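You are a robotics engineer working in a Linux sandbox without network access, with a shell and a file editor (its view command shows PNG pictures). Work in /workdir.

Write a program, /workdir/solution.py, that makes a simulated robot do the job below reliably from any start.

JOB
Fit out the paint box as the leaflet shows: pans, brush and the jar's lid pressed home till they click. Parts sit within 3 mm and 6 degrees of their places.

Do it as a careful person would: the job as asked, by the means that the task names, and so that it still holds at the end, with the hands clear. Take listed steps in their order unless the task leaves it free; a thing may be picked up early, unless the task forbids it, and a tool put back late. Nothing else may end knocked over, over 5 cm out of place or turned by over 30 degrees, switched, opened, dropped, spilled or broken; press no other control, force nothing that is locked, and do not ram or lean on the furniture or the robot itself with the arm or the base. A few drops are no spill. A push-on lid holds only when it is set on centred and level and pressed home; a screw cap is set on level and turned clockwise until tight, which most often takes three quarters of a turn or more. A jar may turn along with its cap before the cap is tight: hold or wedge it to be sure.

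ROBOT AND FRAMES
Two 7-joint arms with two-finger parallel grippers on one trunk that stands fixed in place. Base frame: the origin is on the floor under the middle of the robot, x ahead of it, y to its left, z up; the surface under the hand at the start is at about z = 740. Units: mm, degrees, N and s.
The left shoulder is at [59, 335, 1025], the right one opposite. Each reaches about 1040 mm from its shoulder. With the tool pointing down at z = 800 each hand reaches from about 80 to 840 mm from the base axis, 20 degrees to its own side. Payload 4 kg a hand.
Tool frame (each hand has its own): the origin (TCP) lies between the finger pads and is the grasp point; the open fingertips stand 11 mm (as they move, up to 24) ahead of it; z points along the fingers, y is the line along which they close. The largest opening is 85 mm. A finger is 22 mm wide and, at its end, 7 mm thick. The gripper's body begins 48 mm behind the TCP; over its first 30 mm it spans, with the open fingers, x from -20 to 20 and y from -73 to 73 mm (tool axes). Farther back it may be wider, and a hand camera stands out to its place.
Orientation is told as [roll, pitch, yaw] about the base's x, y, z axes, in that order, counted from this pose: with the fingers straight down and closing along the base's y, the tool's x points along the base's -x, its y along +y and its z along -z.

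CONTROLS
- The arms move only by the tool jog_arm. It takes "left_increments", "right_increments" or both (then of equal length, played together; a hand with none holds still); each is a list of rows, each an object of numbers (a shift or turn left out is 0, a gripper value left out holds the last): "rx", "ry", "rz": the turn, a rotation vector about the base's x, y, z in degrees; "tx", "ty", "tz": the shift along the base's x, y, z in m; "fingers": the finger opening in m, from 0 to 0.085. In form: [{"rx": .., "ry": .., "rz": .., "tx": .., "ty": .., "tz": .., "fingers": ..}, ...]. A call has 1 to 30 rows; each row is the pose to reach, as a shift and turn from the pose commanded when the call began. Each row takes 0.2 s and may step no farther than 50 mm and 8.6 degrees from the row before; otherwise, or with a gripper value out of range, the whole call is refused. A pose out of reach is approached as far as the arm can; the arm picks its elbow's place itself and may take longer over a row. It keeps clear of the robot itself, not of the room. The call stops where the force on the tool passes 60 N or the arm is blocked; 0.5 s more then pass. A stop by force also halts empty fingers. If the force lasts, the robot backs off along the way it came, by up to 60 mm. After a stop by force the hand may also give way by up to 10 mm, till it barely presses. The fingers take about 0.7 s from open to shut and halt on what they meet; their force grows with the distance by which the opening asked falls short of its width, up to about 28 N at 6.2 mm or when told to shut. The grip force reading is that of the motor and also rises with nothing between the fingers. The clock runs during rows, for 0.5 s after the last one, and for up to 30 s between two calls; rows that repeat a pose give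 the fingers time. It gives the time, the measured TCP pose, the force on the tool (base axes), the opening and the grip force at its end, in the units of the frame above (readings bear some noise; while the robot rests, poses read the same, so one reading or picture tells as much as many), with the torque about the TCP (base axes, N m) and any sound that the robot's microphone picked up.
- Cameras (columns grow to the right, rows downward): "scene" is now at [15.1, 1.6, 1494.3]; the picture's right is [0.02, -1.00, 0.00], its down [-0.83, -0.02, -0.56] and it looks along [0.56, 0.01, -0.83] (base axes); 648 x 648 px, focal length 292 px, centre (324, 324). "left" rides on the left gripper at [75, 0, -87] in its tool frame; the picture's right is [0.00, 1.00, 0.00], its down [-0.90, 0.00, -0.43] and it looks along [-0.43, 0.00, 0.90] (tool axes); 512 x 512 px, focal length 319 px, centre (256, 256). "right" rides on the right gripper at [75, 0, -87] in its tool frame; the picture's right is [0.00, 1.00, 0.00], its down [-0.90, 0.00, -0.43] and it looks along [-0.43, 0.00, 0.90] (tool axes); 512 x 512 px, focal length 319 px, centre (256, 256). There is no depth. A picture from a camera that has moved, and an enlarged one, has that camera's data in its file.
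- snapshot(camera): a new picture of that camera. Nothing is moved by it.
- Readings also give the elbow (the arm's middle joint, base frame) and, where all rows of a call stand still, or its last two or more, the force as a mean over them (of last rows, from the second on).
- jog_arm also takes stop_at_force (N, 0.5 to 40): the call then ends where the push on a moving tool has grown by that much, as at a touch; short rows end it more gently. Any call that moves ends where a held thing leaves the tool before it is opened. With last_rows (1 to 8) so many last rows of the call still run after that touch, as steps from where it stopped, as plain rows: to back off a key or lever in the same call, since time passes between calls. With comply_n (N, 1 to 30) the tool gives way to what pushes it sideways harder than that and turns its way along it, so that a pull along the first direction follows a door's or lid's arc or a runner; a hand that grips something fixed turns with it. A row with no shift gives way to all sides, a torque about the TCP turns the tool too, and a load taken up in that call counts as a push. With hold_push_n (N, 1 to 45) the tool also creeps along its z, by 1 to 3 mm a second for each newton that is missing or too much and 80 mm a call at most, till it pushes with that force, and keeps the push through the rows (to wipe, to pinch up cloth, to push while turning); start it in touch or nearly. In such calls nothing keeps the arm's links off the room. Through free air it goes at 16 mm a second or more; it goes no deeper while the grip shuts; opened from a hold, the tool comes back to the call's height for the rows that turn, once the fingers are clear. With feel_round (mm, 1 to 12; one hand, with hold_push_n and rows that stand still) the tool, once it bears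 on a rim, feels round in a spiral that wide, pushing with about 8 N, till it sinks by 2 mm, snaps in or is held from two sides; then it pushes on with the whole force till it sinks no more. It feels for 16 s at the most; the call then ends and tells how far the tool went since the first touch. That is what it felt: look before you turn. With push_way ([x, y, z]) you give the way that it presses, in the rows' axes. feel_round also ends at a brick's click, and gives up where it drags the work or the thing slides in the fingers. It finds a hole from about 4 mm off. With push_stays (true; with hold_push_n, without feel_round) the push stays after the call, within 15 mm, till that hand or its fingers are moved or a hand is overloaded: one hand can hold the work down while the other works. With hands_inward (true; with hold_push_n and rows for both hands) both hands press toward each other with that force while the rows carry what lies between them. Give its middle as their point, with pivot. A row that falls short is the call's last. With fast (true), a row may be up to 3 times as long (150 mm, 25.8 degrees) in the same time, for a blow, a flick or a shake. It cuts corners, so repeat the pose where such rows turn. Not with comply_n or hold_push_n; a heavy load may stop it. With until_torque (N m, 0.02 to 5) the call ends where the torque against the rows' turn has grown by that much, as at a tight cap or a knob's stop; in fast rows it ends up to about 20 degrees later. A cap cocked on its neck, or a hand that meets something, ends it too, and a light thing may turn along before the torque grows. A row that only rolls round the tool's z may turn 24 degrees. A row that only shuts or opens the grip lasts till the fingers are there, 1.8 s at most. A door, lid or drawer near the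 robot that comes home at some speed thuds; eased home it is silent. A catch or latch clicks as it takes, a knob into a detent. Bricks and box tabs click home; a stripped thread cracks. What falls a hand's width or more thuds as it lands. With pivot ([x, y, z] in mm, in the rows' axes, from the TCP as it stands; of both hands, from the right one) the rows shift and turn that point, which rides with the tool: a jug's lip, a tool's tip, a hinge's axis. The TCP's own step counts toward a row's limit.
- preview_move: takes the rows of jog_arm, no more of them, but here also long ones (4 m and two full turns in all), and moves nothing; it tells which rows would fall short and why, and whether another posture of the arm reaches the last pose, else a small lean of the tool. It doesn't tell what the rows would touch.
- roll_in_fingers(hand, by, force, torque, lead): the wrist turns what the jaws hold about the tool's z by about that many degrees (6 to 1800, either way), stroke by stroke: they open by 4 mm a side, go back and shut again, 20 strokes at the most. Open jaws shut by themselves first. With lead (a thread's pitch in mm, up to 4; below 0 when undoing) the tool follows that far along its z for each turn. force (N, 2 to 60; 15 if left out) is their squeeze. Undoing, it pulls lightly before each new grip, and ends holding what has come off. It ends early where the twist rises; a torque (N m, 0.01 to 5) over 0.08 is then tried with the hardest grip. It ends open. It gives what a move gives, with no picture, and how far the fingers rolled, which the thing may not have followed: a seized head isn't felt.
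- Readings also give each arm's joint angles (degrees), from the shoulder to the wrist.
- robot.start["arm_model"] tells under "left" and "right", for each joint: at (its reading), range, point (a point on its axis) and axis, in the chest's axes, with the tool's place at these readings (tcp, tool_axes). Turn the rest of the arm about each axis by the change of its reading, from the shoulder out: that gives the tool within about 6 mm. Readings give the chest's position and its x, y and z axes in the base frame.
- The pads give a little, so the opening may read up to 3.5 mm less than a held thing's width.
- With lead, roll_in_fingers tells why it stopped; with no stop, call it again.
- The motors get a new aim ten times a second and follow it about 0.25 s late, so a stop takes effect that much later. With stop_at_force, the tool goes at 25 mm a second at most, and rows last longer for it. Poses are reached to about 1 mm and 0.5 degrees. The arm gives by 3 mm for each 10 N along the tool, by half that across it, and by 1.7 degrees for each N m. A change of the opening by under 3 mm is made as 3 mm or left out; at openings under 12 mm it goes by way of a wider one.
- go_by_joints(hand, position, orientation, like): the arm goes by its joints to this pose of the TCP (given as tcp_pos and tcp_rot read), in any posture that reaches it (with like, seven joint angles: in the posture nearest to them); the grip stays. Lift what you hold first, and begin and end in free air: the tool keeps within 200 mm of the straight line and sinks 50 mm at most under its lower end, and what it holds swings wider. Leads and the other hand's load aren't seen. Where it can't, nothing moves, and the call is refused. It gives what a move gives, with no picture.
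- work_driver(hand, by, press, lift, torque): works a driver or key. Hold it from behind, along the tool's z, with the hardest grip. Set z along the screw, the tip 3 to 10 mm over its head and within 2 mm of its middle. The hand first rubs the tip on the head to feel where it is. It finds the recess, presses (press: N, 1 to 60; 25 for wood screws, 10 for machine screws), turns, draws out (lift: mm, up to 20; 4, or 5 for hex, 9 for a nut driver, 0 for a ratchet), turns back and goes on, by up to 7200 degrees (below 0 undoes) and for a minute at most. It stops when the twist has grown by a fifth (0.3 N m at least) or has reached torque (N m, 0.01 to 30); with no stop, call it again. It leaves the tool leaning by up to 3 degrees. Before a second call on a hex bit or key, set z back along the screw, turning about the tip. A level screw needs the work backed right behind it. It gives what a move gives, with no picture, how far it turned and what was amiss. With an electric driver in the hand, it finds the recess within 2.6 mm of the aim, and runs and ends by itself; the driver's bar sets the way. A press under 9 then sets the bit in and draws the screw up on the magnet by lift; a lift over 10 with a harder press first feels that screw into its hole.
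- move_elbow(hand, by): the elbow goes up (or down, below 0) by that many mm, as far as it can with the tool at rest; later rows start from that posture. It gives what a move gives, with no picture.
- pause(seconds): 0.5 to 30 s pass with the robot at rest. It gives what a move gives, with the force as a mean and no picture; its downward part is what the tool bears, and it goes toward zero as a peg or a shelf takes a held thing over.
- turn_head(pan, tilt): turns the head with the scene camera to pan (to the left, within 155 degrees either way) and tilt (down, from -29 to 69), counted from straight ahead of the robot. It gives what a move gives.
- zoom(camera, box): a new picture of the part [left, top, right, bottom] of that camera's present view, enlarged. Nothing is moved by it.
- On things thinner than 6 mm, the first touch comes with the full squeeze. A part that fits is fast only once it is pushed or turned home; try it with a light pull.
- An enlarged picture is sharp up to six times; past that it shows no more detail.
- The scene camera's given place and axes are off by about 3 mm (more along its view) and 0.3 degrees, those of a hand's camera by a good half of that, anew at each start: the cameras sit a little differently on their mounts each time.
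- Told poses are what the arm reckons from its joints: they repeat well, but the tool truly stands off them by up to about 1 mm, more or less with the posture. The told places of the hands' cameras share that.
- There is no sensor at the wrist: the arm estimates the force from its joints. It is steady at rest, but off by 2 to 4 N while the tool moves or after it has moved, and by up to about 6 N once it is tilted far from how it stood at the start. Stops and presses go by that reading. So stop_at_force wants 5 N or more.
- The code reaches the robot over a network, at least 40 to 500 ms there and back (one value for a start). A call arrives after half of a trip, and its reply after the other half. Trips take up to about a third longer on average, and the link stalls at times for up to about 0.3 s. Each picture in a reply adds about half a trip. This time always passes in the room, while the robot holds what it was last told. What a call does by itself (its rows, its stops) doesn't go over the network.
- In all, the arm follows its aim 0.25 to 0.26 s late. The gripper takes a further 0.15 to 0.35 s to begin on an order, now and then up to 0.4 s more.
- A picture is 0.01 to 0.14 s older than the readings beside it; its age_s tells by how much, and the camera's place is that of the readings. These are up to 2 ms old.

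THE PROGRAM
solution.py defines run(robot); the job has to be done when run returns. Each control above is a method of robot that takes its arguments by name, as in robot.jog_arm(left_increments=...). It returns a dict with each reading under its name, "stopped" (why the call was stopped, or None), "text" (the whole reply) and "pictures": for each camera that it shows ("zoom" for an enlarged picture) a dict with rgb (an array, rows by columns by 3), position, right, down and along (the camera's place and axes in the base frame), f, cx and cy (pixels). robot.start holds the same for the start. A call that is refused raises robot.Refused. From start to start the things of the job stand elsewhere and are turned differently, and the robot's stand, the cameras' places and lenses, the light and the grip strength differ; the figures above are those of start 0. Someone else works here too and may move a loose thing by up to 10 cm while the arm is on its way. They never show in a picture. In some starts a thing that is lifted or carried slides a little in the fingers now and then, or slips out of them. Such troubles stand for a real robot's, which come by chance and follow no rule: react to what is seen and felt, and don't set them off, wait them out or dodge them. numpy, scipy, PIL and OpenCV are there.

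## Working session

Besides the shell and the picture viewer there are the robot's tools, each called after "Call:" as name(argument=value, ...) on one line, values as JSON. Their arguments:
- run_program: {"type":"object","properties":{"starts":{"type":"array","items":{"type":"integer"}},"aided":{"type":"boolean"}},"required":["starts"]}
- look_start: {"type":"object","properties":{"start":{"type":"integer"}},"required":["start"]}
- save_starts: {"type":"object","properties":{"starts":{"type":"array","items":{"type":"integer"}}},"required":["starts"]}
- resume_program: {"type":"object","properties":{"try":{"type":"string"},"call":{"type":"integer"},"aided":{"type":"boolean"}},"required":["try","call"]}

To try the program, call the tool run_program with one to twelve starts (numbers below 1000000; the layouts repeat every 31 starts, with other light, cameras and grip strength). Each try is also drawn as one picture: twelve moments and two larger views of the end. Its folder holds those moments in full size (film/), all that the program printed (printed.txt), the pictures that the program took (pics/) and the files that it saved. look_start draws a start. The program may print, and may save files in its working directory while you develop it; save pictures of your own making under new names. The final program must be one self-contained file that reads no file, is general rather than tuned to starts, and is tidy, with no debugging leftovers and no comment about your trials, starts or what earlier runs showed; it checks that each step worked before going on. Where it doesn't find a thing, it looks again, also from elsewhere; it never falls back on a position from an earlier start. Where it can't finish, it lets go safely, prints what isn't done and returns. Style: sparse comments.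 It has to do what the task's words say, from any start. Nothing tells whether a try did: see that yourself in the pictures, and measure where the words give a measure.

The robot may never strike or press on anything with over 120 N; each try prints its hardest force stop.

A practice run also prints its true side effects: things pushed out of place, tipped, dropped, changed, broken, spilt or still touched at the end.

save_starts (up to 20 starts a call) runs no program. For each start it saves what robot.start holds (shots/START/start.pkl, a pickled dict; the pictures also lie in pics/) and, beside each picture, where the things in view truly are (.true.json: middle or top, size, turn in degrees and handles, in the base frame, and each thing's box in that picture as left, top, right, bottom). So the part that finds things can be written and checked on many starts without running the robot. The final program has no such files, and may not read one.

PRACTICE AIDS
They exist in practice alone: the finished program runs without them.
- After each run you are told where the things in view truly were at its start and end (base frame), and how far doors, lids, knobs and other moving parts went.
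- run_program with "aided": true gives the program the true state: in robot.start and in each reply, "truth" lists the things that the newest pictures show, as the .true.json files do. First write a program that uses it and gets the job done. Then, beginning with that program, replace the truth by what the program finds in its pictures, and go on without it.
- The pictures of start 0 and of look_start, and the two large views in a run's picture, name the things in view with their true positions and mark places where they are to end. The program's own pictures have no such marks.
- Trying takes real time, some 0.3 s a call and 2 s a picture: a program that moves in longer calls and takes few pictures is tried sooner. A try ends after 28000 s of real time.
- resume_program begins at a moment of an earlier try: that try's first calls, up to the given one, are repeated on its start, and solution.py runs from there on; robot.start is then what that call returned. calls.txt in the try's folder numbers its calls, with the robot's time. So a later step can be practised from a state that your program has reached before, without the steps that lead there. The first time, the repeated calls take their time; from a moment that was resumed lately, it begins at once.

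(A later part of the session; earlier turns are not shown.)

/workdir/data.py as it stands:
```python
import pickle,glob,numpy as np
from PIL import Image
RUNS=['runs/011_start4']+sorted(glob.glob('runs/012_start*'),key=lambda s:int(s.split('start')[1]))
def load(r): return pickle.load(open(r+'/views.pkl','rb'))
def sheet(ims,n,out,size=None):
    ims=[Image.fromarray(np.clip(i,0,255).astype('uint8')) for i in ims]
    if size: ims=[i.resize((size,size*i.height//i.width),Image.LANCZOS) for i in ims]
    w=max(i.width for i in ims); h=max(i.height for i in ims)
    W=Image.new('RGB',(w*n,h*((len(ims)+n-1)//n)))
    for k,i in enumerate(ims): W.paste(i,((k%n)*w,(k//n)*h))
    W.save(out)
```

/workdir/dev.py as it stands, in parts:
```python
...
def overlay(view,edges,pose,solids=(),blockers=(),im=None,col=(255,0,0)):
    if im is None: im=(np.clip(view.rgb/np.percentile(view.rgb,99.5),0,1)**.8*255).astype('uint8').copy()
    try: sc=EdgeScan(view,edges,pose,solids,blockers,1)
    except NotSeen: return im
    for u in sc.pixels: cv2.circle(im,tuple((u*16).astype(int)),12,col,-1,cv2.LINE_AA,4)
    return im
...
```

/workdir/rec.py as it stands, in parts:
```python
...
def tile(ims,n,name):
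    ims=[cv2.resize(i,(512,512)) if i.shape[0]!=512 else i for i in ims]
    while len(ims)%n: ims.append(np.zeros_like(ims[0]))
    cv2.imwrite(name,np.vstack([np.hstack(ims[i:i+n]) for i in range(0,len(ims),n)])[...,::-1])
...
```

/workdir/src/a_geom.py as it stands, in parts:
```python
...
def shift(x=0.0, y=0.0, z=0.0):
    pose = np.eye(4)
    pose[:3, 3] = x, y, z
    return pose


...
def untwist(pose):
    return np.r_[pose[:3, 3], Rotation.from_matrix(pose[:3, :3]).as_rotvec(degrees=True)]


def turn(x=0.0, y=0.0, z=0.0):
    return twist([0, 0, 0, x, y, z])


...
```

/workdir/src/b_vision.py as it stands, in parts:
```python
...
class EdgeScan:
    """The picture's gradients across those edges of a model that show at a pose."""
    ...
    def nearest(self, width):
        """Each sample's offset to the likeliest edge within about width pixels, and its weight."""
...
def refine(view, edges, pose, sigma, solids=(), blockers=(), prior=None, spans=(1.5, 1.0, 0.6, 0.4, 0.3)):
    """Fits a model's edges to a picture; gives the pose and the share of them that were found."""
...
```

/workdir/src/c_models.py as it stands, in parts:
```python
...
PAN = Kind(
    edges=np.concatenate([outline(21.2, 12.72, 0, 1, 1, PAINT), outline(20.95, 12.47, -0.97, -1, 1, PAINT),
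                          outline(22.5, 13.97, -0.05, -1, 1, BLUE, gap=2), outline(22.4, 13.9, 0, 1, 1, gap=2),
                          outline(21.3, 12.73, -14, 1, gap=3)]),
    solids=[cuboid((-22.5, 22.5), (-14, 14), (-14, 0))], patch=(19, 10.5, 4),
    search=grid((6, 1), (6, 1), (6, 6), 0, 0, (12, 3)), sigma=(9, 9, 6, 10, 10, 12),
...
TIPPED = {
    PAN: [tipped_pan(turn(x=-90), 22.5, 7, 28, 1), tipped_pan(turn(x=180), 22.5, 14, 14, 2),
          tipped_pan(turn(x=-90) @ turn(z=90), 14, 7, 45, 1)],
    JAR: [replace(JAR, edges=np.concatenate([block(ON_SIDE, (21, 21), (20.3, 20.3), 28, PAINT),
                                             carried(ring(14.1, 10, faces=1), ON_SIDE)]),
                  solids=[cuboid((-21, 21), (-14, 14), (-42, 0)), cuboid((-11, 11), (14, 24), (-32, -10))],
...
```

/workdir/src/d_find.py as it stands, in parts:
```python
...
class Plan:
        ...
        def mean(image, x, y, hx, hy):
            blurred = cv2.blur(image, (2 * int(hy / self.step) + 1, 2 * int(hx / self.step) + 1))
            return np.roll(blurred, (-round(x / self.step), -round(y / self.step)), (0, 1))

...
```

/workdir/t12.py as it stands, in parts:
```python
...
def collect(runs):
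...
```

```bash
cd /workdir && sed -n 330,600p src/f_job.py; cat dbg.py tip.py t12.py
```

```text
            if arm.strain(hand) < 6 and self.opening_for(hand, grip, solids):
                return spot

    def plan(self, part):
        """How to pick a part up, or None if no grip is free."""
        solids = self.obstacles(part)
        if pick := self.direct(part, part.pose, solids):
            return pick
        spots = list(itertools.islice((spot for free in self.free_spots(part) for spot in (free, free @ turn(z=180))
                                       if self.direct(part, spot, solids)), 12))
        for aside, depth in itertools.product((0, 0.3, -0.3, 0.6, -0.6), (1, 0.55)):
            for _, arm, grip in self.picks(part.pose, grips(part.kind, depth, aside))[:40]:
                if opening := self.opening_for(part.pose @ grip.pose, grip, solids):
                    if (spot := self.by_way_of(part, arm, grip, spots, solids)) is not None:
                        return Pick(arm, grip, opening, spot)

    def fingertips_on(self, part, pose, arm):
        """The arm and the pose with which shut fingertips rest on a part, leaning as little as they can."""
        top = level(pose) @ shift(z=max(solid.high[2] for solid in part.kind.solids))
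        for lean, arm, yaw in itertools.product(sorted(range(-40, 41, 8), key=abs), (arm, *self.arms), (90, -90, 0, 180)):
            hand = top @ turn(z=yaw) @ turn(y=lean) @ shift(-np.sign(lean) * PAD, 0, fingertip(0))
            if arm.strain(hand) < 8 and clearance(apply(hand, hand_points(0)), self.others(part), 4) > -1:
                return arm, hand
        raise Trouble(f"{part.name} can't be reached")

    # ------------------------------------------------------------ handling

    def approach(self, part):
        """Looks at a part from just above it, till the hand stands ready to take it; gives the arm and the pick."""
        arm = self.locate(part)
        pick = self.plan(part)
        for _ in range(4):
            if pick:
                arm = pick.arm
                self.use(arm)
                self.travel(arm, part.pose @ pick.grip.pose @ shift(z=STANDOFF), pick.opening)
            else:
                self.travel(arm, arm.aimed(part.pose[:3, 3], arm.yaw(arm.pose), 75), 85)
            self.look_closely(arm, part)
            if part.seated or not (pick := self.plan(part)):
                return arm, None
            off = untwist(inv(part.pose @ pick.grip.pose @ shift(z=STANDOFF)) @ arm.pose)
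            if pick.arm is arm and norm(off[:3]) < 25 and norm(off[3:]) < 25:
                return arm, pick
        raise Trouble(f"no steady grip on {part.name} is found")

    def take(self, part, pick):
        arm, hand = pick.arm, part.pose @ pick.grip.pose
        deeper = 5 if part.kind is BRUSH else 0  # so thin that the fingertips must find what it lies on
        arm.move(hand @ shift(z=STANDOFF - 10), opening=pick.opening)
        met = arm.feel(hand @ shift(z=-deeper), 10, 4)
        high = (inv(hand) @ arm.pose)[2, 3]
        if high > 1.7 + deeper / 3:
            raise Trouble(f"the fingers met something above {part.name}")
        if met and deeper:
            hand = hand @ shift(z=high)
        elif abs(high) > 0.5:
            arm.move(hand)
        arm.fingers(0)
        if not -3.5 < arm.reading("opening") - pick.grip.width < 2.5:
            arm.fingers(pick.opening)
            raise Trouble(f"{part.name} isn't between the fingers as it should be")
        off = untwist(inv(arm.pose) @ hand) * (1, 0, 1, 0, 1, 0)
        arm.held, arm.load = part, twist(off) @ inv(pick.grip.pose)
        part.pressed = False

    def way_out(self, part):
        """A level shift that brings a part to where it can be gripped."""
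        solids, things = self.obstacles(part), self.fixtures() + self.others(part)
        skin = np.concatenate([solid.skin(5) for solid in part.kind.solids])
        flat = level(part.pose)
        flat[2, 3] = BOARD_Z + part.kind.height
        least = min(clearance(apply(shift(z=2) @ part.pose, skin), things, 2), 0) - 0.5
        for length, angle in itertools.product((12, 24, 40, 60), sorted(range(0, 360, 30), key=lambda a: abs(a - 180))):
            way = apply(turn(z=angle), (length, 0, 0))
            if all(clearance(apply(shift(*way * t) @ shift(z=2) @ part.pose, skin), things, 2) > least
                   for t in (0.25, 0.5, 0.75, 1)):
                on_board = clearance(apply(shift(*way) @ flat, skin), things, 2) > 0
                goal = shift(*way) @ (flat if on_board else part.pose)
                if any(self.opening_for(goal @ grip.pose, grip, solids)
                       for _, _, grip in self.picks(goal, grips(part.kind))[:8]):
                    return way
        raise Trouble(f"{part.name} can't be gripped or slid free")

    def drag(self, arm, part):
        """Slides a part that can't be gripped, with the fingertips on top of it."""
        way = self.way_out(part)
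        arm, hand = self.fingertips_on(part, part.pose, arm)
        self.use(arm)
        self.travel(arm, shift(z=22) @ hand, 0)
        if not arm.feel(shift(z=-12) @ hand, 5):
            raise Trouble(f"the fingertips don't meet {part.name}")
        goal = shift(*way * (1 + 8 / norm(way))) @ arm.pose
        arm.jog(arm.between(arm.pose, goal, 4), hold_push_n=6, push_way=[0, 0, -1])
        part.pose = shift(*way) @ part.pose
        arm.move(shift(z=STANDOFF) @ arm.pose)
        arm.fingers(60)

    def let_go(self, arm, room):
        part, arm.held = arm.held, None
        part.pose = arm.pose @ arm.load
        arm.fingers(arm.reading("opening") + room)
        arm.move(arm.pose @ shift(z=15), arm.pose @ shift(z=STANDOFF))

    def set_down(self, arm, spot):
        self.travel(arm, shift(z=28) @ spot @ inv(arm.load))
        with suppress(NotSeen):
            self.look_at_load(arm)
        hand = spot @ inv(arm.load)
        arm.move(shift(z=6) @ hand)
        arm.feel(shift(z=-9) @ hand, 6)
        self.let_go(arm, 10)

    def stand_up(self, arm, part):
        """Rolls a held part that has tipped over, in quarter turns with a new grip for each."""
        kind, width = part.kind, part.kind.widths[0]
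        wide, high = kind.solids[0].high[1], kind.height / 2
        middle = shift(*part.pose[:3, 3]) @ shift(z=-high) @ turn(z=yaw_of(arm.pose) - 90)
        for quarter in range(kind.quarters):
            hand = rolling_hand(wide, high, width)
            if quarter:
                arm.fingers(width + 10)
                arm.move(middle @ shift(z=4) @ turn(x=45) @ hand, middle @ hand)
                arm.fingers(0)
            raised = middle @ shift(z=math.hypot(wide, high) - high + 6)
            arm.move(*[raised @ turn(x=angle) @ hand for angle in (0, 30, 60, 90)])
            middle, wide, high = middle @ shift(z=wide - high), high, wide
            arm.feel(middle @ shift(z=-8) @ turn(x=90) @ hand, 5)
        self.let_go(arm, 10)
        part.tipped, part.pose = None, middle @ shift(z=high)

    def insert(self, arm, part):
        kind = part.kind

        def caught():
            return (arm.pose - hand)[2, 3] > kind.sink - 2.5 and not self.link.latched

        self.travel(arm, shift(z=kind.sink + 18) @ self.homeward(part, arm, arm.load)[0])
        self.look_at_box(arm)
        self.look_at_load(arm)
        hand, cost = self.homeward(part, arm, arm.load)
        if cost == math.inf:
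            raise Trouble(f"{part.name} has slid too far in the fingers")
        arm.move(shift(z=kind.sink + 3) @ hand)
        if not arm.feel(shift(z=-9) @ hand, 7):
            raise Trouble(f"{part.name} meets nothing at its place")
        if caught():
            arm.jog([arm.pose] * 5, hold_push_n=12, feel_round=3, push_way=[0, 0, -1])
        if caught():
            raise Trouble(f"{part.name} doesn't go into its place")
        if kind.clicks and not self.link.latched:
            arm.feel(shift(z=-26) @ arm.pose, 22)
        self.let_go(arm, 4.5 if kind in (DISH, BRUSH) else 8)
        self.check(arm, part)
        self.press_home(arm, part)

    def check(self, arm, part):
        self.look_at_box(arm)
        if self.in_place(part, part.kind.sink):
            part.pose = self.box @ part.home
        self.look_closely(arm, part)

    def wants_pressing(self, part):
        return part.kind.clicks and not part.seated and self.in_place(part, part.kind.sink)

    def press(self, arm, part):
        """Pushes on a part in its place with the fingertips; gives the arm that did it."""
        arm, hand = self.fingertips_on(part, self.box @ part.home, arm)
        self.use(arm)
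        self.travel(arm, shift(z=part.kind.sink + 12) @ hand, 0)
        arm.feel(shift(z=-35) @ hand, 32)
        arm.move(shift(z=10) @ hand, hand @ shift(z=STANDOFF - 8))
        arm.fingers(60)
        part.pressed = True
        return arm

    def press_home(self, arm, part):
        for _ in range(3):
            if self.wants_pressing(part):
                arm = self.press(arm, part)
                self.check(arm, part)

    def advance(self, part):
        arm, pick = self.approach(part)
        if self.wants_pressing(part) and not part.pressed:
            self.press_home(arm, part)
        elif pick:
            self.take(part, pick)
            if pick.spot is not None:
                self.set_down(arm, pick.spot)
            elif part.tipped:
                self.stand_up(arm, part)
            else:
                self.insert(arm, part)
        elif not part.seated:
            self.drag(arm, part)

    def recover(self):
        """Draws the hands back and puts down what they hold."""
        for arm in self.arms:
            if arm.held:
                spots = (spot for spot in self.free_spots(arm.held) if arm.strain(spot @ inv(arm.load)) < math.inf)
                if (spot := next(spots, None)) is not None:
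                    self.set_down(arm, spot)
                else:
                    arm.feel(shift(z=-90) @ arm.pose, 6)
                    self.let_go(arm, 10)
            elif arm.pose[2, 3] < BOARD_Z + 80:
                arm.move(arm.pose @ shift(z=STANDOFF))

    def fit_in(self, part):
        self.link.latched = part.clicked
        for _ in range(8):
            if part.seated:
                return
            try:
                self.advance(part)
            except Trouble as why:
                print(f"{part.name}: {why}")
                with suppress(Trouble):
                    self.recover()
        if not part.seated:
            raise Trouble(f"{part.name} can't be fitted")

    def fit_all(self):
        for part in self.parts:
            self.fit_in(part)
        if self.link.loosened:
            for part in self.parts:
                if part.kind.clicks:
                    self.press(self.arms[0], part)
            self.link.loosened = False

    def undone(self):
        return [part.name for part in self.parts if not part.seated] if self.parts else ["all the parts"]


def run(robot):
    job = Job(robot)
    for last in (False, False, True):
        try:
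            if not job.parts:
                job.begin()
            job.fit_all()
        except Trouble as why:
            print(why)
        with suppress(Trouble):
            job.recover()
            if job.parts and not last:
                job.inspect()
        if not job.undone():
            break
    for arm in job.arms:
        with suppress(Trouble):
            job.park(arm)
    print("Not done: " + ", ".join(job.undone()) if job.undone() else "The paint box is fitted out.")


# ---- debug hooks (not part of the final file)
import pickle as _pk, time as _tm, traceback as _tb
np.set_printoptions(precision=2, suppress=True, linewidth=200)
_LOG = open("log.txt", "w", buffering=1); _N = [0]; _J = []; _REC = []
def _log(*a): print(*a, file=_LOG)
_call = Link.call
def _dcall(self, control, **k):
    r = _call(self, control, **k); _N[0] += 1
    if control == "jog_arm":
        h = "left" if "left_increments" in k else "right"; o = {a: b for a, b in k.items() if "incr" not in a}
        extra = [l.replace('tool went since the first touch','')[:120] for l in r["text"].split("\n") if not l.startswith(("left_", "right_", "chest", "head", "t:", h + " joints", "stopped"))]
        _log(f"  #{_N[0]} t{r['t']:.0f} {h[0]} n{len(k[h + '_increments'])}", o or "", r[h + "_tcp_pos"], r[h + "_tcp_rot"], "F", r[h + "_force"], "op", r[h + "_opening"], str(r["stopped"]).split("): ")[-1][:24] if r["stopped"] else "", extra or "")
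    elif control == "go_by_joints": _log(f"  #{_N[0]}", control, r[k["hand"] + "_joint angles"], r[k["hand"] + "_tcp_pos"], r["stopped"])
    else: _log(f"  #{_N[0]}", control, k, r.get("heard") or "")
    return r
Link.call = _dcall
def _truth(part, pose):
    T = _J[0].link.readings.get("truth") or []
    nm = {"brush": "travel brush", "jar": "water jar", "lid": "jar lid", "mixing dish": "mixing dish"}.get(part.name, "paint pan")
    c = apply(pose, [0, 0, -part.kind.height / 2 if part.tipped else {"brush": 0, "jar": -8.5}.get(part.name, -part.kind.height / 2)])
    T = [t for t in T if t["name"] == nm]
    if not T: return ""
    t = min(T, key=lambda t: norm(c - t["centre"])); return f"truth {t['centre']} y{t['yaw']} t{t['tilt']} err {c - t['centre']}"
def _wrapf(name, show):
    f = globals()[name]
    def g(*a, **k):
        t0 = _tm.time()
        try: r = f(*a, **k)
        except Trouble as e:
            _log(" ", name, "!!", e); len(_REC) < 300 and _REC.append((_N[0], name, a, None, _J[0].link.readings.get("truth"))); raise
        _log(" ", name, show(a, r), f"{_tm.time() - t0:.1f}s")
        if name in ("fit_held", "fit_closely", "find_part") and len(_REC) < 300 and (name != "find_part" or len(a[0].rgb) < 600): _REC.append((_N[0], name, tuple(replace(x) if isinstance(x, Part) else x for x in a), r, _J[0].link.readings.get("truth")))
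        return r
    globals()[name] = g
_wrapf("fit_box", lambda a, r: (untwist(r[0]), round(float(r[1]), 2)))
def _nm(p): return p.name + (f" T{p.kind.height:.0f}" if p.tipped else "")
_wrapf("find_part", lambda a, r: f"{_nm(a[1])} {untwist(r[0])} s{r[1]:.2f}")
_wrapf("fit_closely", lambda a, r: f"{_nm(a[1])} {None if r[0] is None else untwist(r[0])} q{r[1]:.2f} " + (_truth(a[1], r[0]) if r[0] is not None else ""))
_wrapf("fit_held", lambda a, r: f"{a[1].name} slip {untwist(r[0] @ inv(a[3]))} q{r[1]:.2f} " + _truth(a[1], a[2] @ r[0]))
_wrapf("find_outline", lambda a, r: f"{_nm(a[1])} {untwist(r)}")
_wrapf("tell_way_up", lambda a, r: f"{_nm(a[1])} {yaw_of(a[1].pose):.0f}" if a[1].tipped else "")
_bf = best_fit
def best_fit(view, part, g, b, sigma):
    r = _bf(view, part, g, b, sigma)
    if tuple(sigma) == (3, 3, 0.5, 1, 1, 3): _log("  insp", part.name, r[0] is not None and untwist(inv(g[0]) @ r[0]), round(float(r[1]), 2))
    return r
_wrapf("mount_from", lambda a, r: (untwist(r[0]), untwist(r[1])))
def _wrapm(name, show=None):
    f = getattr(Job, name)
    def g(self, *a, **k):
        if not _J: _J.append(self)
        if not show: _log(name, [getattr(x, "name", getattr(x, "side", "")) for x in a])
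        t0 = _tm.time()
        try: r = f(self, *a, **k)
        except Trouble as e: _log(" ", name, "!!", e); raise
        if show: _log(" ", name, show(self, a, r), f"{_tm.time() - t0:.1f}s")
        return r
    setattr(Job, name, g)
for _n in ("begin", "survey", "approach", "take", "insert", "set_down", "recover", "drag", "press", "inspect", "stand_up"): _wrapm(_n)
_wrapm("plan", lambda s, a, r: r and f"{r.arm.side} lean {r.grip.cost*2} tcp {r.grip.pose[:3,3]} w{r.grip.width} op{r.opening} yaw {r.arm.yaw(a[0].pose @ r.grip.pose):.0f} spot {None if r.spot is None else untwist(r.spot)[[0, 1, 5]]}")
_wrapm("way_out", lambda s, a, r: r)
_wrapm("fingertips_on", lambda s, a, r: (r[0].side, untwist(r[1])))
_wrapm("check", lambda s, a, r: f"{a[1].name} {s.miss(a[1], a[1].pose)} {a[1].seated}")
_run = run
def run(robot):
    try: _run(robot)
    except Exception: _tb.print_exc(); _log(_tb.format_exc()); print(_tb.format_exc()[-1500:])
    _seen = {}
    def view(x): return dict(view=1, rgb=np.uint8((x.rgb * 0.8).clip(0, 255)), told=x.told, pose=x.pose, f=x.f, centre=x.centre)
    def plain(x):
        if isinstance(x, View): return _seen.setdefault(id(x), None) or _seen.__setitem__(id(x), view(x)) or _seen[id(x)]
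        if 0: return dict(view=1, rgb=np.float16(x.rgb) if 0 else np.uint8((x.rgb * 0.8).clip(0, 255)), told=x.told, pose=x.pose, f=x.f, centre=x.centre)
        if isinstance(x, Part): return dict(part=x.name, hue=x.hue, height=x.kind.height, tipped=bool(x.tipped))
        if isinstance(x, Solid): return dict(solid=(x.pose, x.low, x.high))
        if isinstance(x, (list, tuple)): return [plain(y) for y in x]
        return x
    _pk.dump(plain(_REC), open("rec.pkl", "wb"))
    print("calls", _N[0], "t", _J[0].link.readings["t"] if _J else 0)


# ---- practice only: tip parts over before they are fitted
import random as _rd
_fit_in = Job.fit_in; _tipped = set(); _gave = set()
def _blind(self, part, pick):
    self.use(pick.arm); self.travel(pick.arm, part.pose @ pick.grip.pose @ shift(z=STANDOFF), pick.opening); self.take(part, pick)
def _tip(self, part, how, inbox, R):
    self.approach(part)
    K = part.upright
    if how == "end":
        part.pose = part.pose @ turn(z=90); part.tipped = replace(K, quarters=1, solids=[cuboid((-14, 14), (-22.5, 22.5), (-14, 0))], widths=(28, 45), edges=carried(K.edges, turn(z=-90)))
    else: part.tipped = replace(K, quarters=2 if how == "over" else 1)
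    for _ in range(3):
        pick = self.plan(part); _blind(self, part, pick)
        if pick.spot is None: self.stand_up(pick.arm, part); break
        self.set_down(pick.arm, pick.spot)
    arm = pick.arm
    part.tipped = LID_UPSIDE_DOWN if K is LID else TIPPED[K][dict(side=0, over=1, end=2)[how]]
    part.pose = part.pose @ turn(z=180)
    solids = self.obstacles(part)
    for _, arm, grip in self.picks(part.pose, [g for g in grips(part.kind) if g.cost == 0]):
        if op := self.opening_for(part.pose @ grip.pose, grip, solids): break
    _blind(self, part, Pick(arm, grip, op))
    for _ in range(200):
        x, y = (R.uniform(-70, 70), R.uniform(-135, 135)) if inbox else (R.uniform(-170, 130), R.uniform(-330, 330))
        goal = self.box @ shift(x, y, part.kind.height) @ turn(z=R.uniform(0, 360))
        skin = np.concatenate([s.skin(5) for s in part.solids(goal)])
        if not inbox and clearance(skin, self.fixtures() + self.others(part)) < 3: continue
        z = next(z for z in range(2, 80) if clearance(skin + (0, 0, z), solids) > 2)
        hand = shift(z=z) @ goal @ inv(arm.load)
        if arm.strain(hand @ shift(z=20)) < 4 and clearance(apply(hand, hand_points(grip.width + 14)), solids) > 2: break
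    self.travel(arm, shift(z=20) @ hand); arm.move(hand)
    _log("DROP", part.name, how, "box" if inbox else "board", untwist(shift(z=z) @ goal))
    self.let_go(arm, 14)
    part.tipped = None; part.pose = shift(R.uniform(-25, 25), R.uniform(-25, 25)) @ part.pose
def _dfit(self, part):
    if part.name in _gave: return
    R = _rd.Random(hash((tuple(np.round(self.arms[0].camera.whole.eye, 1)), len(_tipped))))
    if part.name not in _tipped and part.upright in (PAN, JAR, LID):
        _tipped.add(part.name)
        how = "side" if part.upright is JAR else "over" if part.upright is LID else ["side", "over", "side", "end"][len(_tipped) % 4]
        if TIP(part):
            try: _tip(self, part, how, R.random() < INBOX, R)
            except Trouble as e:
                print("TIP FAILED", part.name, e); _log("TIP FAILED", e)
                with suppress(Trouble): self.recover()
                part.tipped = None
    try: _fit_in(self, part)
    except Trouble as e: print("GAVE UP", e); _log("GAVE UP", part.name); _gave.add(part.name); part.pose = None
Job.fit_in = _dfit
TIP, INBOX = (lambda part: True), 0
_locate = Job.locate
def _dlocate(self, part):
    try: return _locate(self, part)
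    except NotSeen: print("GAVE UP (lost)", part.name); _log("GAVE UP lost", part.name); _gave.add(part.name); part.seated = "lost"; part.pose = None; raise
Job.locate = _dlocate
Job.inspect = lambda self: None
from rec import *
# collect distinct views of tipped parts with their truth
import pickle,sys
def collect(runs):
    out=[]
    for r in runs:
        seen=set()
        for n,name,a,res,truth in rec(r):
            if name=='fit_box' or (n,a[1].name) in seen or not truth or name=='fit_held': continue
            nm={"jar":"water jar","lid":"jar lid"}.get(a[1].name,"paint pan")
            if a[1].upright not in (PAN,JAR,LID): continue
            T=[t for t in truth if t['name']==nm and t['tilt']>60 and a[0].inside(a[0].project(np.array(t['centre'],float)),30)]
            if T and a[0].eye[2]<1300:
                seen.add((n,a[1].name)); out.append((r,n,a[0],a[1],T,a[-1]))
    return out
if __name__=='__main__':
    D=collect(['024_start2','024_start14'])
    for i,(r,n,v,p,T,b) in enumerate(D): print(i,r[9:],n,p.name,round(v.f),[(t['centre'],t['yaw'],t['tilt']) for t in T])
```

```bash
cd /workdir && cp final_022.py solution.py && cat rec.py dev.py && export OMP_NUM_THREADS=1 && python3 t12.py
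```

```text
from dev import *
def unplain(x):
    if isinstance(x,dict) and 'view' in x:
        v=View.__new__(View);v.rgb=np.float32(x['rgb'])/0.8;v.told=x['told'];v.pose=x['pose'];v.eye=v.pose[:3,3];v.f=x['f'];v.centre=x['centre'];return v
    if isinstance(x,dict) and 'part' in x:
        p=[p for p in parts_in_order([0]*8) if p.name==x['part']][0];p.hue=x['hue'];return p
    if isinstance(x,dict) and 'solid' in x: return Solid(*x['solid'])
    if isinstance(x,list): return [unplain(y) for y in x]
    return x
def rec(run): return unplain(pickle.load(open(f'/workdir/runs/{run}/rec.pkl','rb')))
def tile(ims,n,name):
    ims=[cv2.resize(i,(512,512)) if i.shape[0]!=512 else i for i in ims]
    while len(ims)%n: ims.append(np.zeros_like(ims[0]))
    cv2.imwrite(name,np.vstack([np.hstack(ims[i:i+n]) for i in range(0,len(ims),n)])[...,::-1])
_unplain=unplain
def unplain(x):
    y=_unplain(x)
    if isinstance(x,dict) and x.get('tipped'):
        y.tipped=LID_UPSIDE_DOWN if y.upright is LID else next((k for k in TIPPED[y.upright] if k.height==x['height']),None)
    return y
import glob
def source(): return ''.join(open(f).read() for f in sorted(glob.glob('/workdir/src/[a-z]_*.py')))
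exec(compile(source(),'sol','exec'),globals())
from data import *
np.set_printoptions(precision=2,suppress=True,linewidth=170)
def overlay(view,edges,pose,solids=(),blockers=(),im=None,col=(255,0,0)):
    if im is None: im=(np.clip(view.rgb/np.percentile(view.rgb,99.5),0,1)**.8*255).astype('uint8').copy()
    try: sc=EdgeScan(view,edges,pose,solids,blockers,1)
    except NotSeen: return im
    for u in sc.pixels: cv2.circle(im,tuple((u*16).astype(int)),12,col,-1,cv2.LINE_AA,4)
    return im
def told(p):
    T=shift(*p['tcp']);T[:3,:3]=Rotation.from_euler('xyz',p['rot'],degrees=True).as_matrix()@np.diag([-1.,1,-1]);return T
def tipz(w): return 11+57.15*(math.sqrt(1-(w/114.3-.0932)**2)-.7598)
def fingers(T,w):
    t=tipz(w);L=[cuboid((-24,24),(-75,75),(-120,-44))]
    for s in(-1,1): L+=[cuboid((-11,11),(s*w/2,s*(w/2+8)),(t-20,t)),cuboid((-14,14),(s*w/2,s*(w/2+16)),(t-40,t-20)),cuboid((-20,20),(s*(w/2-10),s*75),(-50,t-40))]
    return [x.moved(T) for x in L]
FITS=pickle.load(open('/workdir/boxfits.pkl','rb'))
def vw(r,p):
    h=p.get('hand','scene');f=FITS[r]
    if h not in f['white']: return None
    return View(p,f['mount'].get(h,np.eye(4)),f['white'][h])
def hsv(c): return cv2.cvtColor(np.float32(c).reshape(1,1,3),cv2.COLOR_RGB2HSV)[0,0]
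0 2 58 pan 1 319 [([500.0, -98.0, 753.0], -4.0, 180)]
1 2 60 pan 1 1209 [([500.0, -98.0, 753.0], -4.0, 180)]
2 2 73 pan 1 319 [([514.0, 0.0, 753.0], -45.0, 180)]
3 2 75 pan 1 1088 [([514.0, 0.0, 753.0], -45.0, 180)]
4 2 142 pan 2 319 [([512.0, 201.0, 760.0], -47.0, 90)]
5 2 142 pan 6 319 [([512.0, 201.0, 760.0], -47.0, 90)]
6 2 144 pan 2 1046 [([512.0, 201.0, 760.0], -47.0, 90)]
7 2 146 pan 2 1395 [([512.0, 201.0, 760.0], -47.0, 90)]
8 2 148 pan 2 1046 [([512.0, 201.0, 760.0], -47.0, 90)]
9 2 150 pan 2 1053 [([512.0, 201.0, 760.0], -47.0, 90)]
10 2 152 pan 2 319 [([512.0, 201.0, 760.0], -47.0, 90)]
11 2 152 pan 6 319 [([512.0, 201.0, 760.0], -47.0, 90)]
12 2 154 pan 2 1046 [([512.0, 201.0, 760.0], -47.0, 90)]
13 2 156 pan 2 1060 [([512.0, 201.0, 760.0], -47.0, 90)]
14 2 158 pan 2 1053 [([512.0, 201.0, 760.0], -47.0, 90)]
15 2 160 pan 2 1395 [([512.0, 201.0, 760.0], -47.0, 90)]
16 2 162 pan 2 319 [([512.0, 201.0, 760.0], -47.0, 90)]
17 2 162 pan 6 319 [([512.0, 201.0, 760.0], -47.0, 90)]
18 2 164 pan 2 1053 [([512.0, 201.0, 760.0], -47.0, 90)]
19 2 166 pan 2 1383 [([512.0, 201.0, 760.0], -47.0, 90)]
20 2 168 pan 2 1053 [([512.0, 201.0, 760.0], -47.0, 90)]
21 2 180 pan 2 319 [([514.0, 0.0, 760.0], -137.0, 90)]
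22 2 183 pan 2 1046 [([514.0, 0.0, 760.0], -137.0, 90)]
23 2 185 pan 2 1026 [([514.0, 0.0, 760.0], -137.0, 90)]
24 2 232 pan 3 319 [([593.0, 251.0, 768.0], 116.0, 90)]
25 2 234 pan 3 1371 [([593.0, 251.0, 768.0], 116.0, 90)]
26 2 236 pan 3 1074 [([593.0, 251.0, 768.0], 116.0, 90)]
27 2 238 pan 3 1305 [([593.0, 251.0, 768.0], 116.0, 90)]
28 2 243 pan 3 319 [([593.0, 251.0, 768.0], 116.0, 90)]
29 2 245 pan 3 1327 [([593.0, 251.0, 768.0], 116.0, 90)]
30 14 58 pan 1 319 [([580.0, 173.0, 753.0], 68.0, 180)]
31 14 58 pan 5 319 [([580.0, 173.0, 753.0], 68.0, 180)]
32 14 60 pan 1 1060 [([580.0, 173.0, 753.0], 68.0, 180)]
33 14 62 pan 1 1053 [([580.0, 173.0, 753.0], 68.0, 180)]
34 14 64 pan 1 1088 [([580.0, 173.0, 753.0], 68.0, 180)]
35 14 131 pan 2 319 [([480.0, 201.0, 760.0], 132.0, 90)]
36 14 131 pan 3 319 [([480.0, 201.0, 760.0], 132.0, 90)]
37 14 131 pan 5 319 [([480.0, 201.0, 760.0], 132.0, 90)]
38 14 133 pan 2 1053 [([480.0, 201.0, 760.0], 132.0, 90)]
39 14 141 pan 2 319 [([480.0, 201.0, 760.0], 132.0, 90)]
40 14 141 pan 3 319 [([480.0, 201.0, 760.0], 132.0, 90)]
41 14 141 pan 5 319 [([480.0, 201.0, 760.0], 132.0, 90)]
42 14 143 pan 2 1074 [([480.0, 201.0, 760.0], 132.0, 90)]
43 14 145 pan 2 1046 [([480.0, 201.0, 760.0], 132.0, 90)]
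44 14 147 pan 2 1060 [([480.0, 201.0, 760.0], 132.0, 90)]
45 14 158 pan 2 319 [([515.0, 1.0, 760.0], -135.0, 90)]
46 14 160 pan 2 1053 [([515.0, 1.0, 760.0], -135.0, 90)]
47 14 162 pan 2 1133 [([515.0, 1.0, 760.0], -135.0, 90)]
48 14 164 pan 2 1125 [([515.0, 1.0, 760.0], -135.0, 90)]
49 14 170 pan 2 319 [([515.0, 1.0, 760.0], -135.0, 90)]
50 14 173 pan 2 1060 [([515.0, 1.0, 760.0], -135.0, 90)]
51 14 175 pan 2 1133 [([515.0, 1.0, 760.0], -135.0, 90)]
52 14 177 pan 2 1046 [([515.0, 1.0, 760.0], -135.0, 90)]
53 14 179 pan 2 1060 [([515.0, 1.0, 760.0], -135.0, 90)]
54 14 181 pan 2 319 [([515.0, 1.0, 760.0], -135.0, 90)]
55 14 183 pan 2 1053 [([515.0, 1.0, 760.0], -135.0, 90)]
56 14 185 pan 2 1133 [([515.0, 1.0, 760.0], -135.0, 90)]
57 14 187 pan 2 1125 [([515.0, 1.0, 760.0], -135.0, 90)]
58 14 190 pan 2 1060 [([515.0, 1.0, 760.0], -135.0, 90)]
59 14 192 pan 2 319 [([515.0, 1.0, 760.0], -135.0, 90)]
60 14 195 pan 2 1053 [([515.0, 1.0, 760.0], -135.0, 90)]
61 14 197 pan 2 1141 [([515.0, 1.0, 760.0], -135.0, 90)]
62 14 199 pan 2 1053 [([515.0, 1.0, 760.0], -135.0, 90)]
63 14 201 pan 2 1033 [([515.0, 1.0, 760.0], -135.0, 90)]
64 14 247 pan 3 319 [([548.0, -147.0, 768.0], -69.0, 90)]
65 14 250 pan 3 1088 [([548.0, -147.0, 768.0], -69.0, 90)]
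66 14 252 pan 3 1074 [([548.0, -147.0, 768.0], -69.0, 90)]
67 14 254 pan 3 1407 [([548.0, -147.0, 768.0], -69.0, 90)]
68 14 256 pan 3 1066 [([548.0, -147.0, 768.0], -69.0, 90)]
```

```bash
cd /workdir && cat build.py ed.py lg.sh; ls runs | tr '\n' ' '; ls runs/023_start114 runs/023_start114/pics | head -80
```

```text
import glob,sys
s=''.join(open(f).read() for f in sorted(glob.glob('/workdir/src/[a-z]_*.py')))
for f in sys.argv[1:]: s+=open(f).read()
compile(s,'solution.py','exec');open('/workdir/solution.py','w').write(s);print(len(s.splitlines()),'lines')
def sub(f,a,b,n=1):
    s=open(f).read(); assert s.count(a)>=1,(f,a); 
    if n==1: assert s.count(a)==1,(f,a,s.count(a))
    open(f,'w').write(s.replace(a,b))
def between(f,a,b,new):
    s=open(f).read(); i=s.index(a); j=s.index(b,i) if b else len(s)
    open(f,'w').write(s[:i]+new+s[j:])
A,B,C,D,E_,F=['src/'+x+'.py' for x in 'a_geom b_vision c_models d_find e_arm f_job'.split()]
#!/bin/bash
# lg.sh run pattern nlines [skip]
awk -v p="$2" -v m=$3 -v k=${4:-0} '$0~p{if(c++>=k)f=1} f{print; if(++n>=m)exit}' runs/$1/log.txt | sed 's/array//g; s/  */ /g; s/\.0,/,/g; s/stop_at_force/saf/' | cut -c1-${W:-190}
002_start1 004_start6 005_start0 006_start0 007_start0 008_start0 009_start0 010_start4 011_start4 012_start13 012_start14 012_start21 012_start25 012_start26 012_start28 012_start30 012_start7 012_start9 013_start7 014_start0 014_start4 014_start7 015_start0 015_start4 016_start0 016_start18 016_start2 016_start25 016_start4 016_start7 017_start0 018_start0 019_start1 019_start10 019_start11 019_start12 019_start15 019_start16 019_start17 019_start19 019_start20 019_start3 019_start5 019_start8 020_start1 020_start12 020_start22 020_start3 021_start38 021_start54 021_start55 021_start58 021_start60 021_start75 022_start100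 022_start101 022_start102 022_start103 022_start104 022_start105 022_start116 022_start117 022_start120 022_start122 023_start106 023_start107 023_start108 023_start109 023_start110 023_start111 023_start112 023_start113 023_start114 023_start115 023_start118 023_start119 024_start14 024_start2 runs/023_start114:
calls.txt
film
film.png
log.txt
pics
printed.txt
rec.pkl
solution.py

runs/023_start114/pics:
000_left.json
000_left.png
000_right.json
000_right.png
000_scene.json
000_scene.png
005_scene.json
005_scene.png
006_zoom.json
006_zoom.png
007_zoom.json
007_zoom.png
010_left.json
010_left.png
013_left.json
013_left.png
017_right.json
017_right.png
020_right.json
020_right.png
023_zoom.json
023_zoom.png
024_zoom.json
024_zoom.png
027_left.json
027_left.png
029_zoom.json
029_zoom.png
039_left.json
039_left.png
041_zoom.json
041_zoom.png
049_left.json
049_left.png
050_zoom.json
050_zoom.png
058_left.json
058_left.png
059_zoom.json
059_zoom.png
061_left.json
061_left.png
064_zoom.json
064_zoom.png
070_left.json
070_left.png
071_zoom.json
071_zoom.png
078_left.json
078_left.png
079_zoom.json
079_zoom.png
081_left.json
081_left.png
084_zoom.json
084_zoom.png
090_left.json
090_left.png
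091_zoom.json
091_zoom.png
098_left.json
098_left.png
099_zoom.json
099_zoom.png
101_left.json
101_left.png
104_zoom.json
104_zoom.png
106_zoom.json
```

```bash
cd /workdir && export OMP_NUM_THREADS=1 && cat > t13.py <<'E'
from t12 import *
D=collect(['024_start2','024_start14'])
pickle.dump(None,open('/tmp/x','wb'))
ims=[]
for i in (1,3,32,34,6,9,22,23,38,47,26,65):
    r,n,v,p,T,b=D[i];t=T[0];h=round(2*(t['centre'][2]-746))
    k={14:TIPPED[PAN][1],28:TIPPED[PAN][0],44:TIPPED[PAN][2]}[h]
    pose=shift(*t['centre'][:2],746+k.height)@turn(z=t['yaw'])
    ims.append(overlay(v,k.edges,pose,k.core))
tile(ims,4,'v/a.png')
E
python3 t13.py
```

```text
(no output)
```

View /workdir/v/a.png

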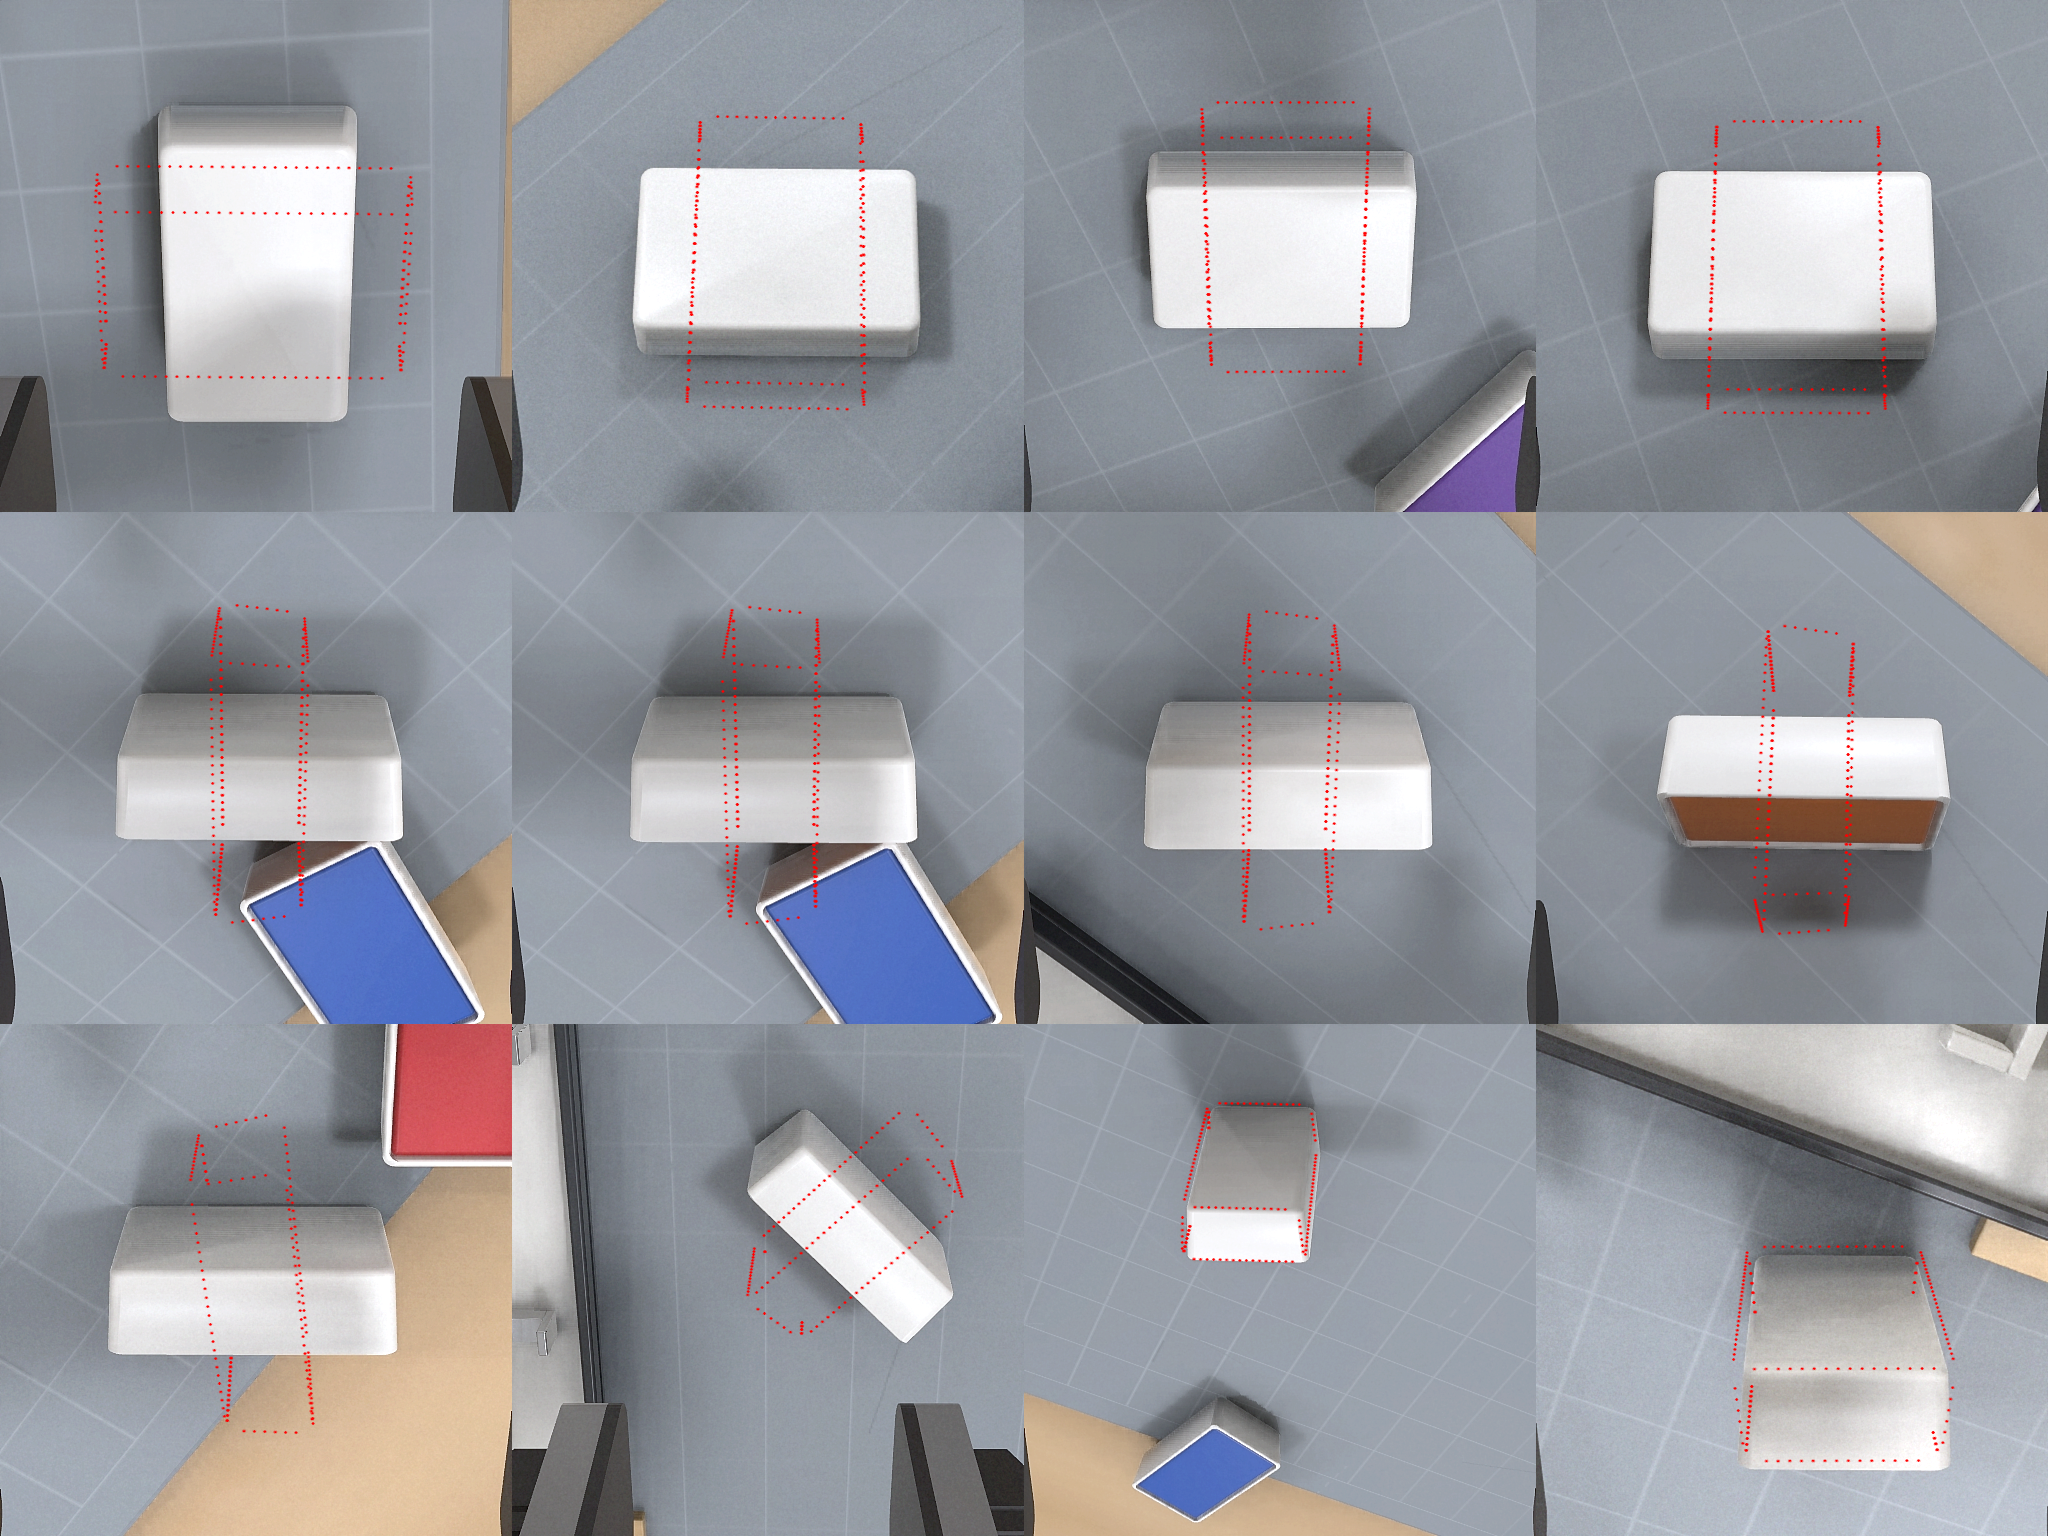

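```bash
cd /workdir && export OMP_NUM_THREADS=1 && cat > t13.py <<'E'
from t12 import *
D=collect(['024_start2','024_start14'])
ims=[]
for i in (1,3,32,34,6,22,23,38,47,48,26,65):
    r,n,v,p,T,b=D[i];t=T[0];h=round(2*(t['centre'][2]-746))
    k={14:TIPPED[PAN][1],28:TIPPED[PAN][0],44:TIPPED[PAN][2]}[h]
    fits=[]
    for a in (0,180):
        pose=shift(*t['centre'][:2],746+k.height)@turn(z=t['yaw']+a+90*(h!=44))
        fits.append(refine(v,k.edges,pose,(3,3,.01,.01,.01,3),k.core,b))
    pose,q=max(fits,key=lambda f:f[1])
    print(i,h,[round(f[1],2) for f in fits],untwist(pose)[:3]-t['centre'])
    sc=EdgeScan(v,k.edges,pose,k.core,b,3);off,w=sc.nearest(1.0*sc.scale)
    im=overlay(v,k.edges,pose,k.core,b)
    for u,nn,o,ww in zip(sc.pixels,sc.normal,off,w):
        if ww>.3: cv2.circle(im,tuple(((u+nn*o)*16).astype(int)),12,(0,200,0),-1,cv2.LINE_AA,4)
    c=sc.pixels.mean(0).astype(int).clip(170,341)
    ims.append(cv2.resize(im[c[1]-170:c[1]+170,c[0]-170:c[0]+170],(512,512),interpolation=cv2.INTER_CUBIC))
tile(ims,4,'v/a.png')
E
python3 t13.py
```

```text
1 14 [np.float64(0.56), np.float64(0.56)] [-0.5  -1.03  7.  ]
3 14 [np.float64(0.48), np.float64(0.48)] [ 0.18 -0.09  7.  ]
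32 14 [np.float64(0.5), np.float64(0.5)] [ 0.69 -0.37  7.  ]
34 14 [np.float64(0.45), np.float64(0.45)] [ 0.44 -0.21  7.  ]
6 28 [np.float64(0.62), np.float64(0.47)] [-0.07 -0.   14.  ]
22 28 [np.float64(0.6), np.float64(0.5)] [ 0.18 -0.04 14.  ]
23 28 [np.float64(0.62), np.float64(0.23)] [ 0.44 -0.2  14.  ]
38 28 [np.float64(0.48), np.float64(0.65)] [ 0.17  0.18 14.  ]
47 28 [np.float64(0.75), np.float64(0.69)] [-0.03 -0.37 14.  ]
48 28 [np.float64(0.78), np.float64(0.6)] [-0.16 -0.61 14.  ]
26 44 [np.float64(0.69), np.float64(0.59)] [-0.18 -1.03 23.  ]
65 44 [np.float64(0.42), np.float64(0.45)] [-0.68 -0.16 23.  ]
```

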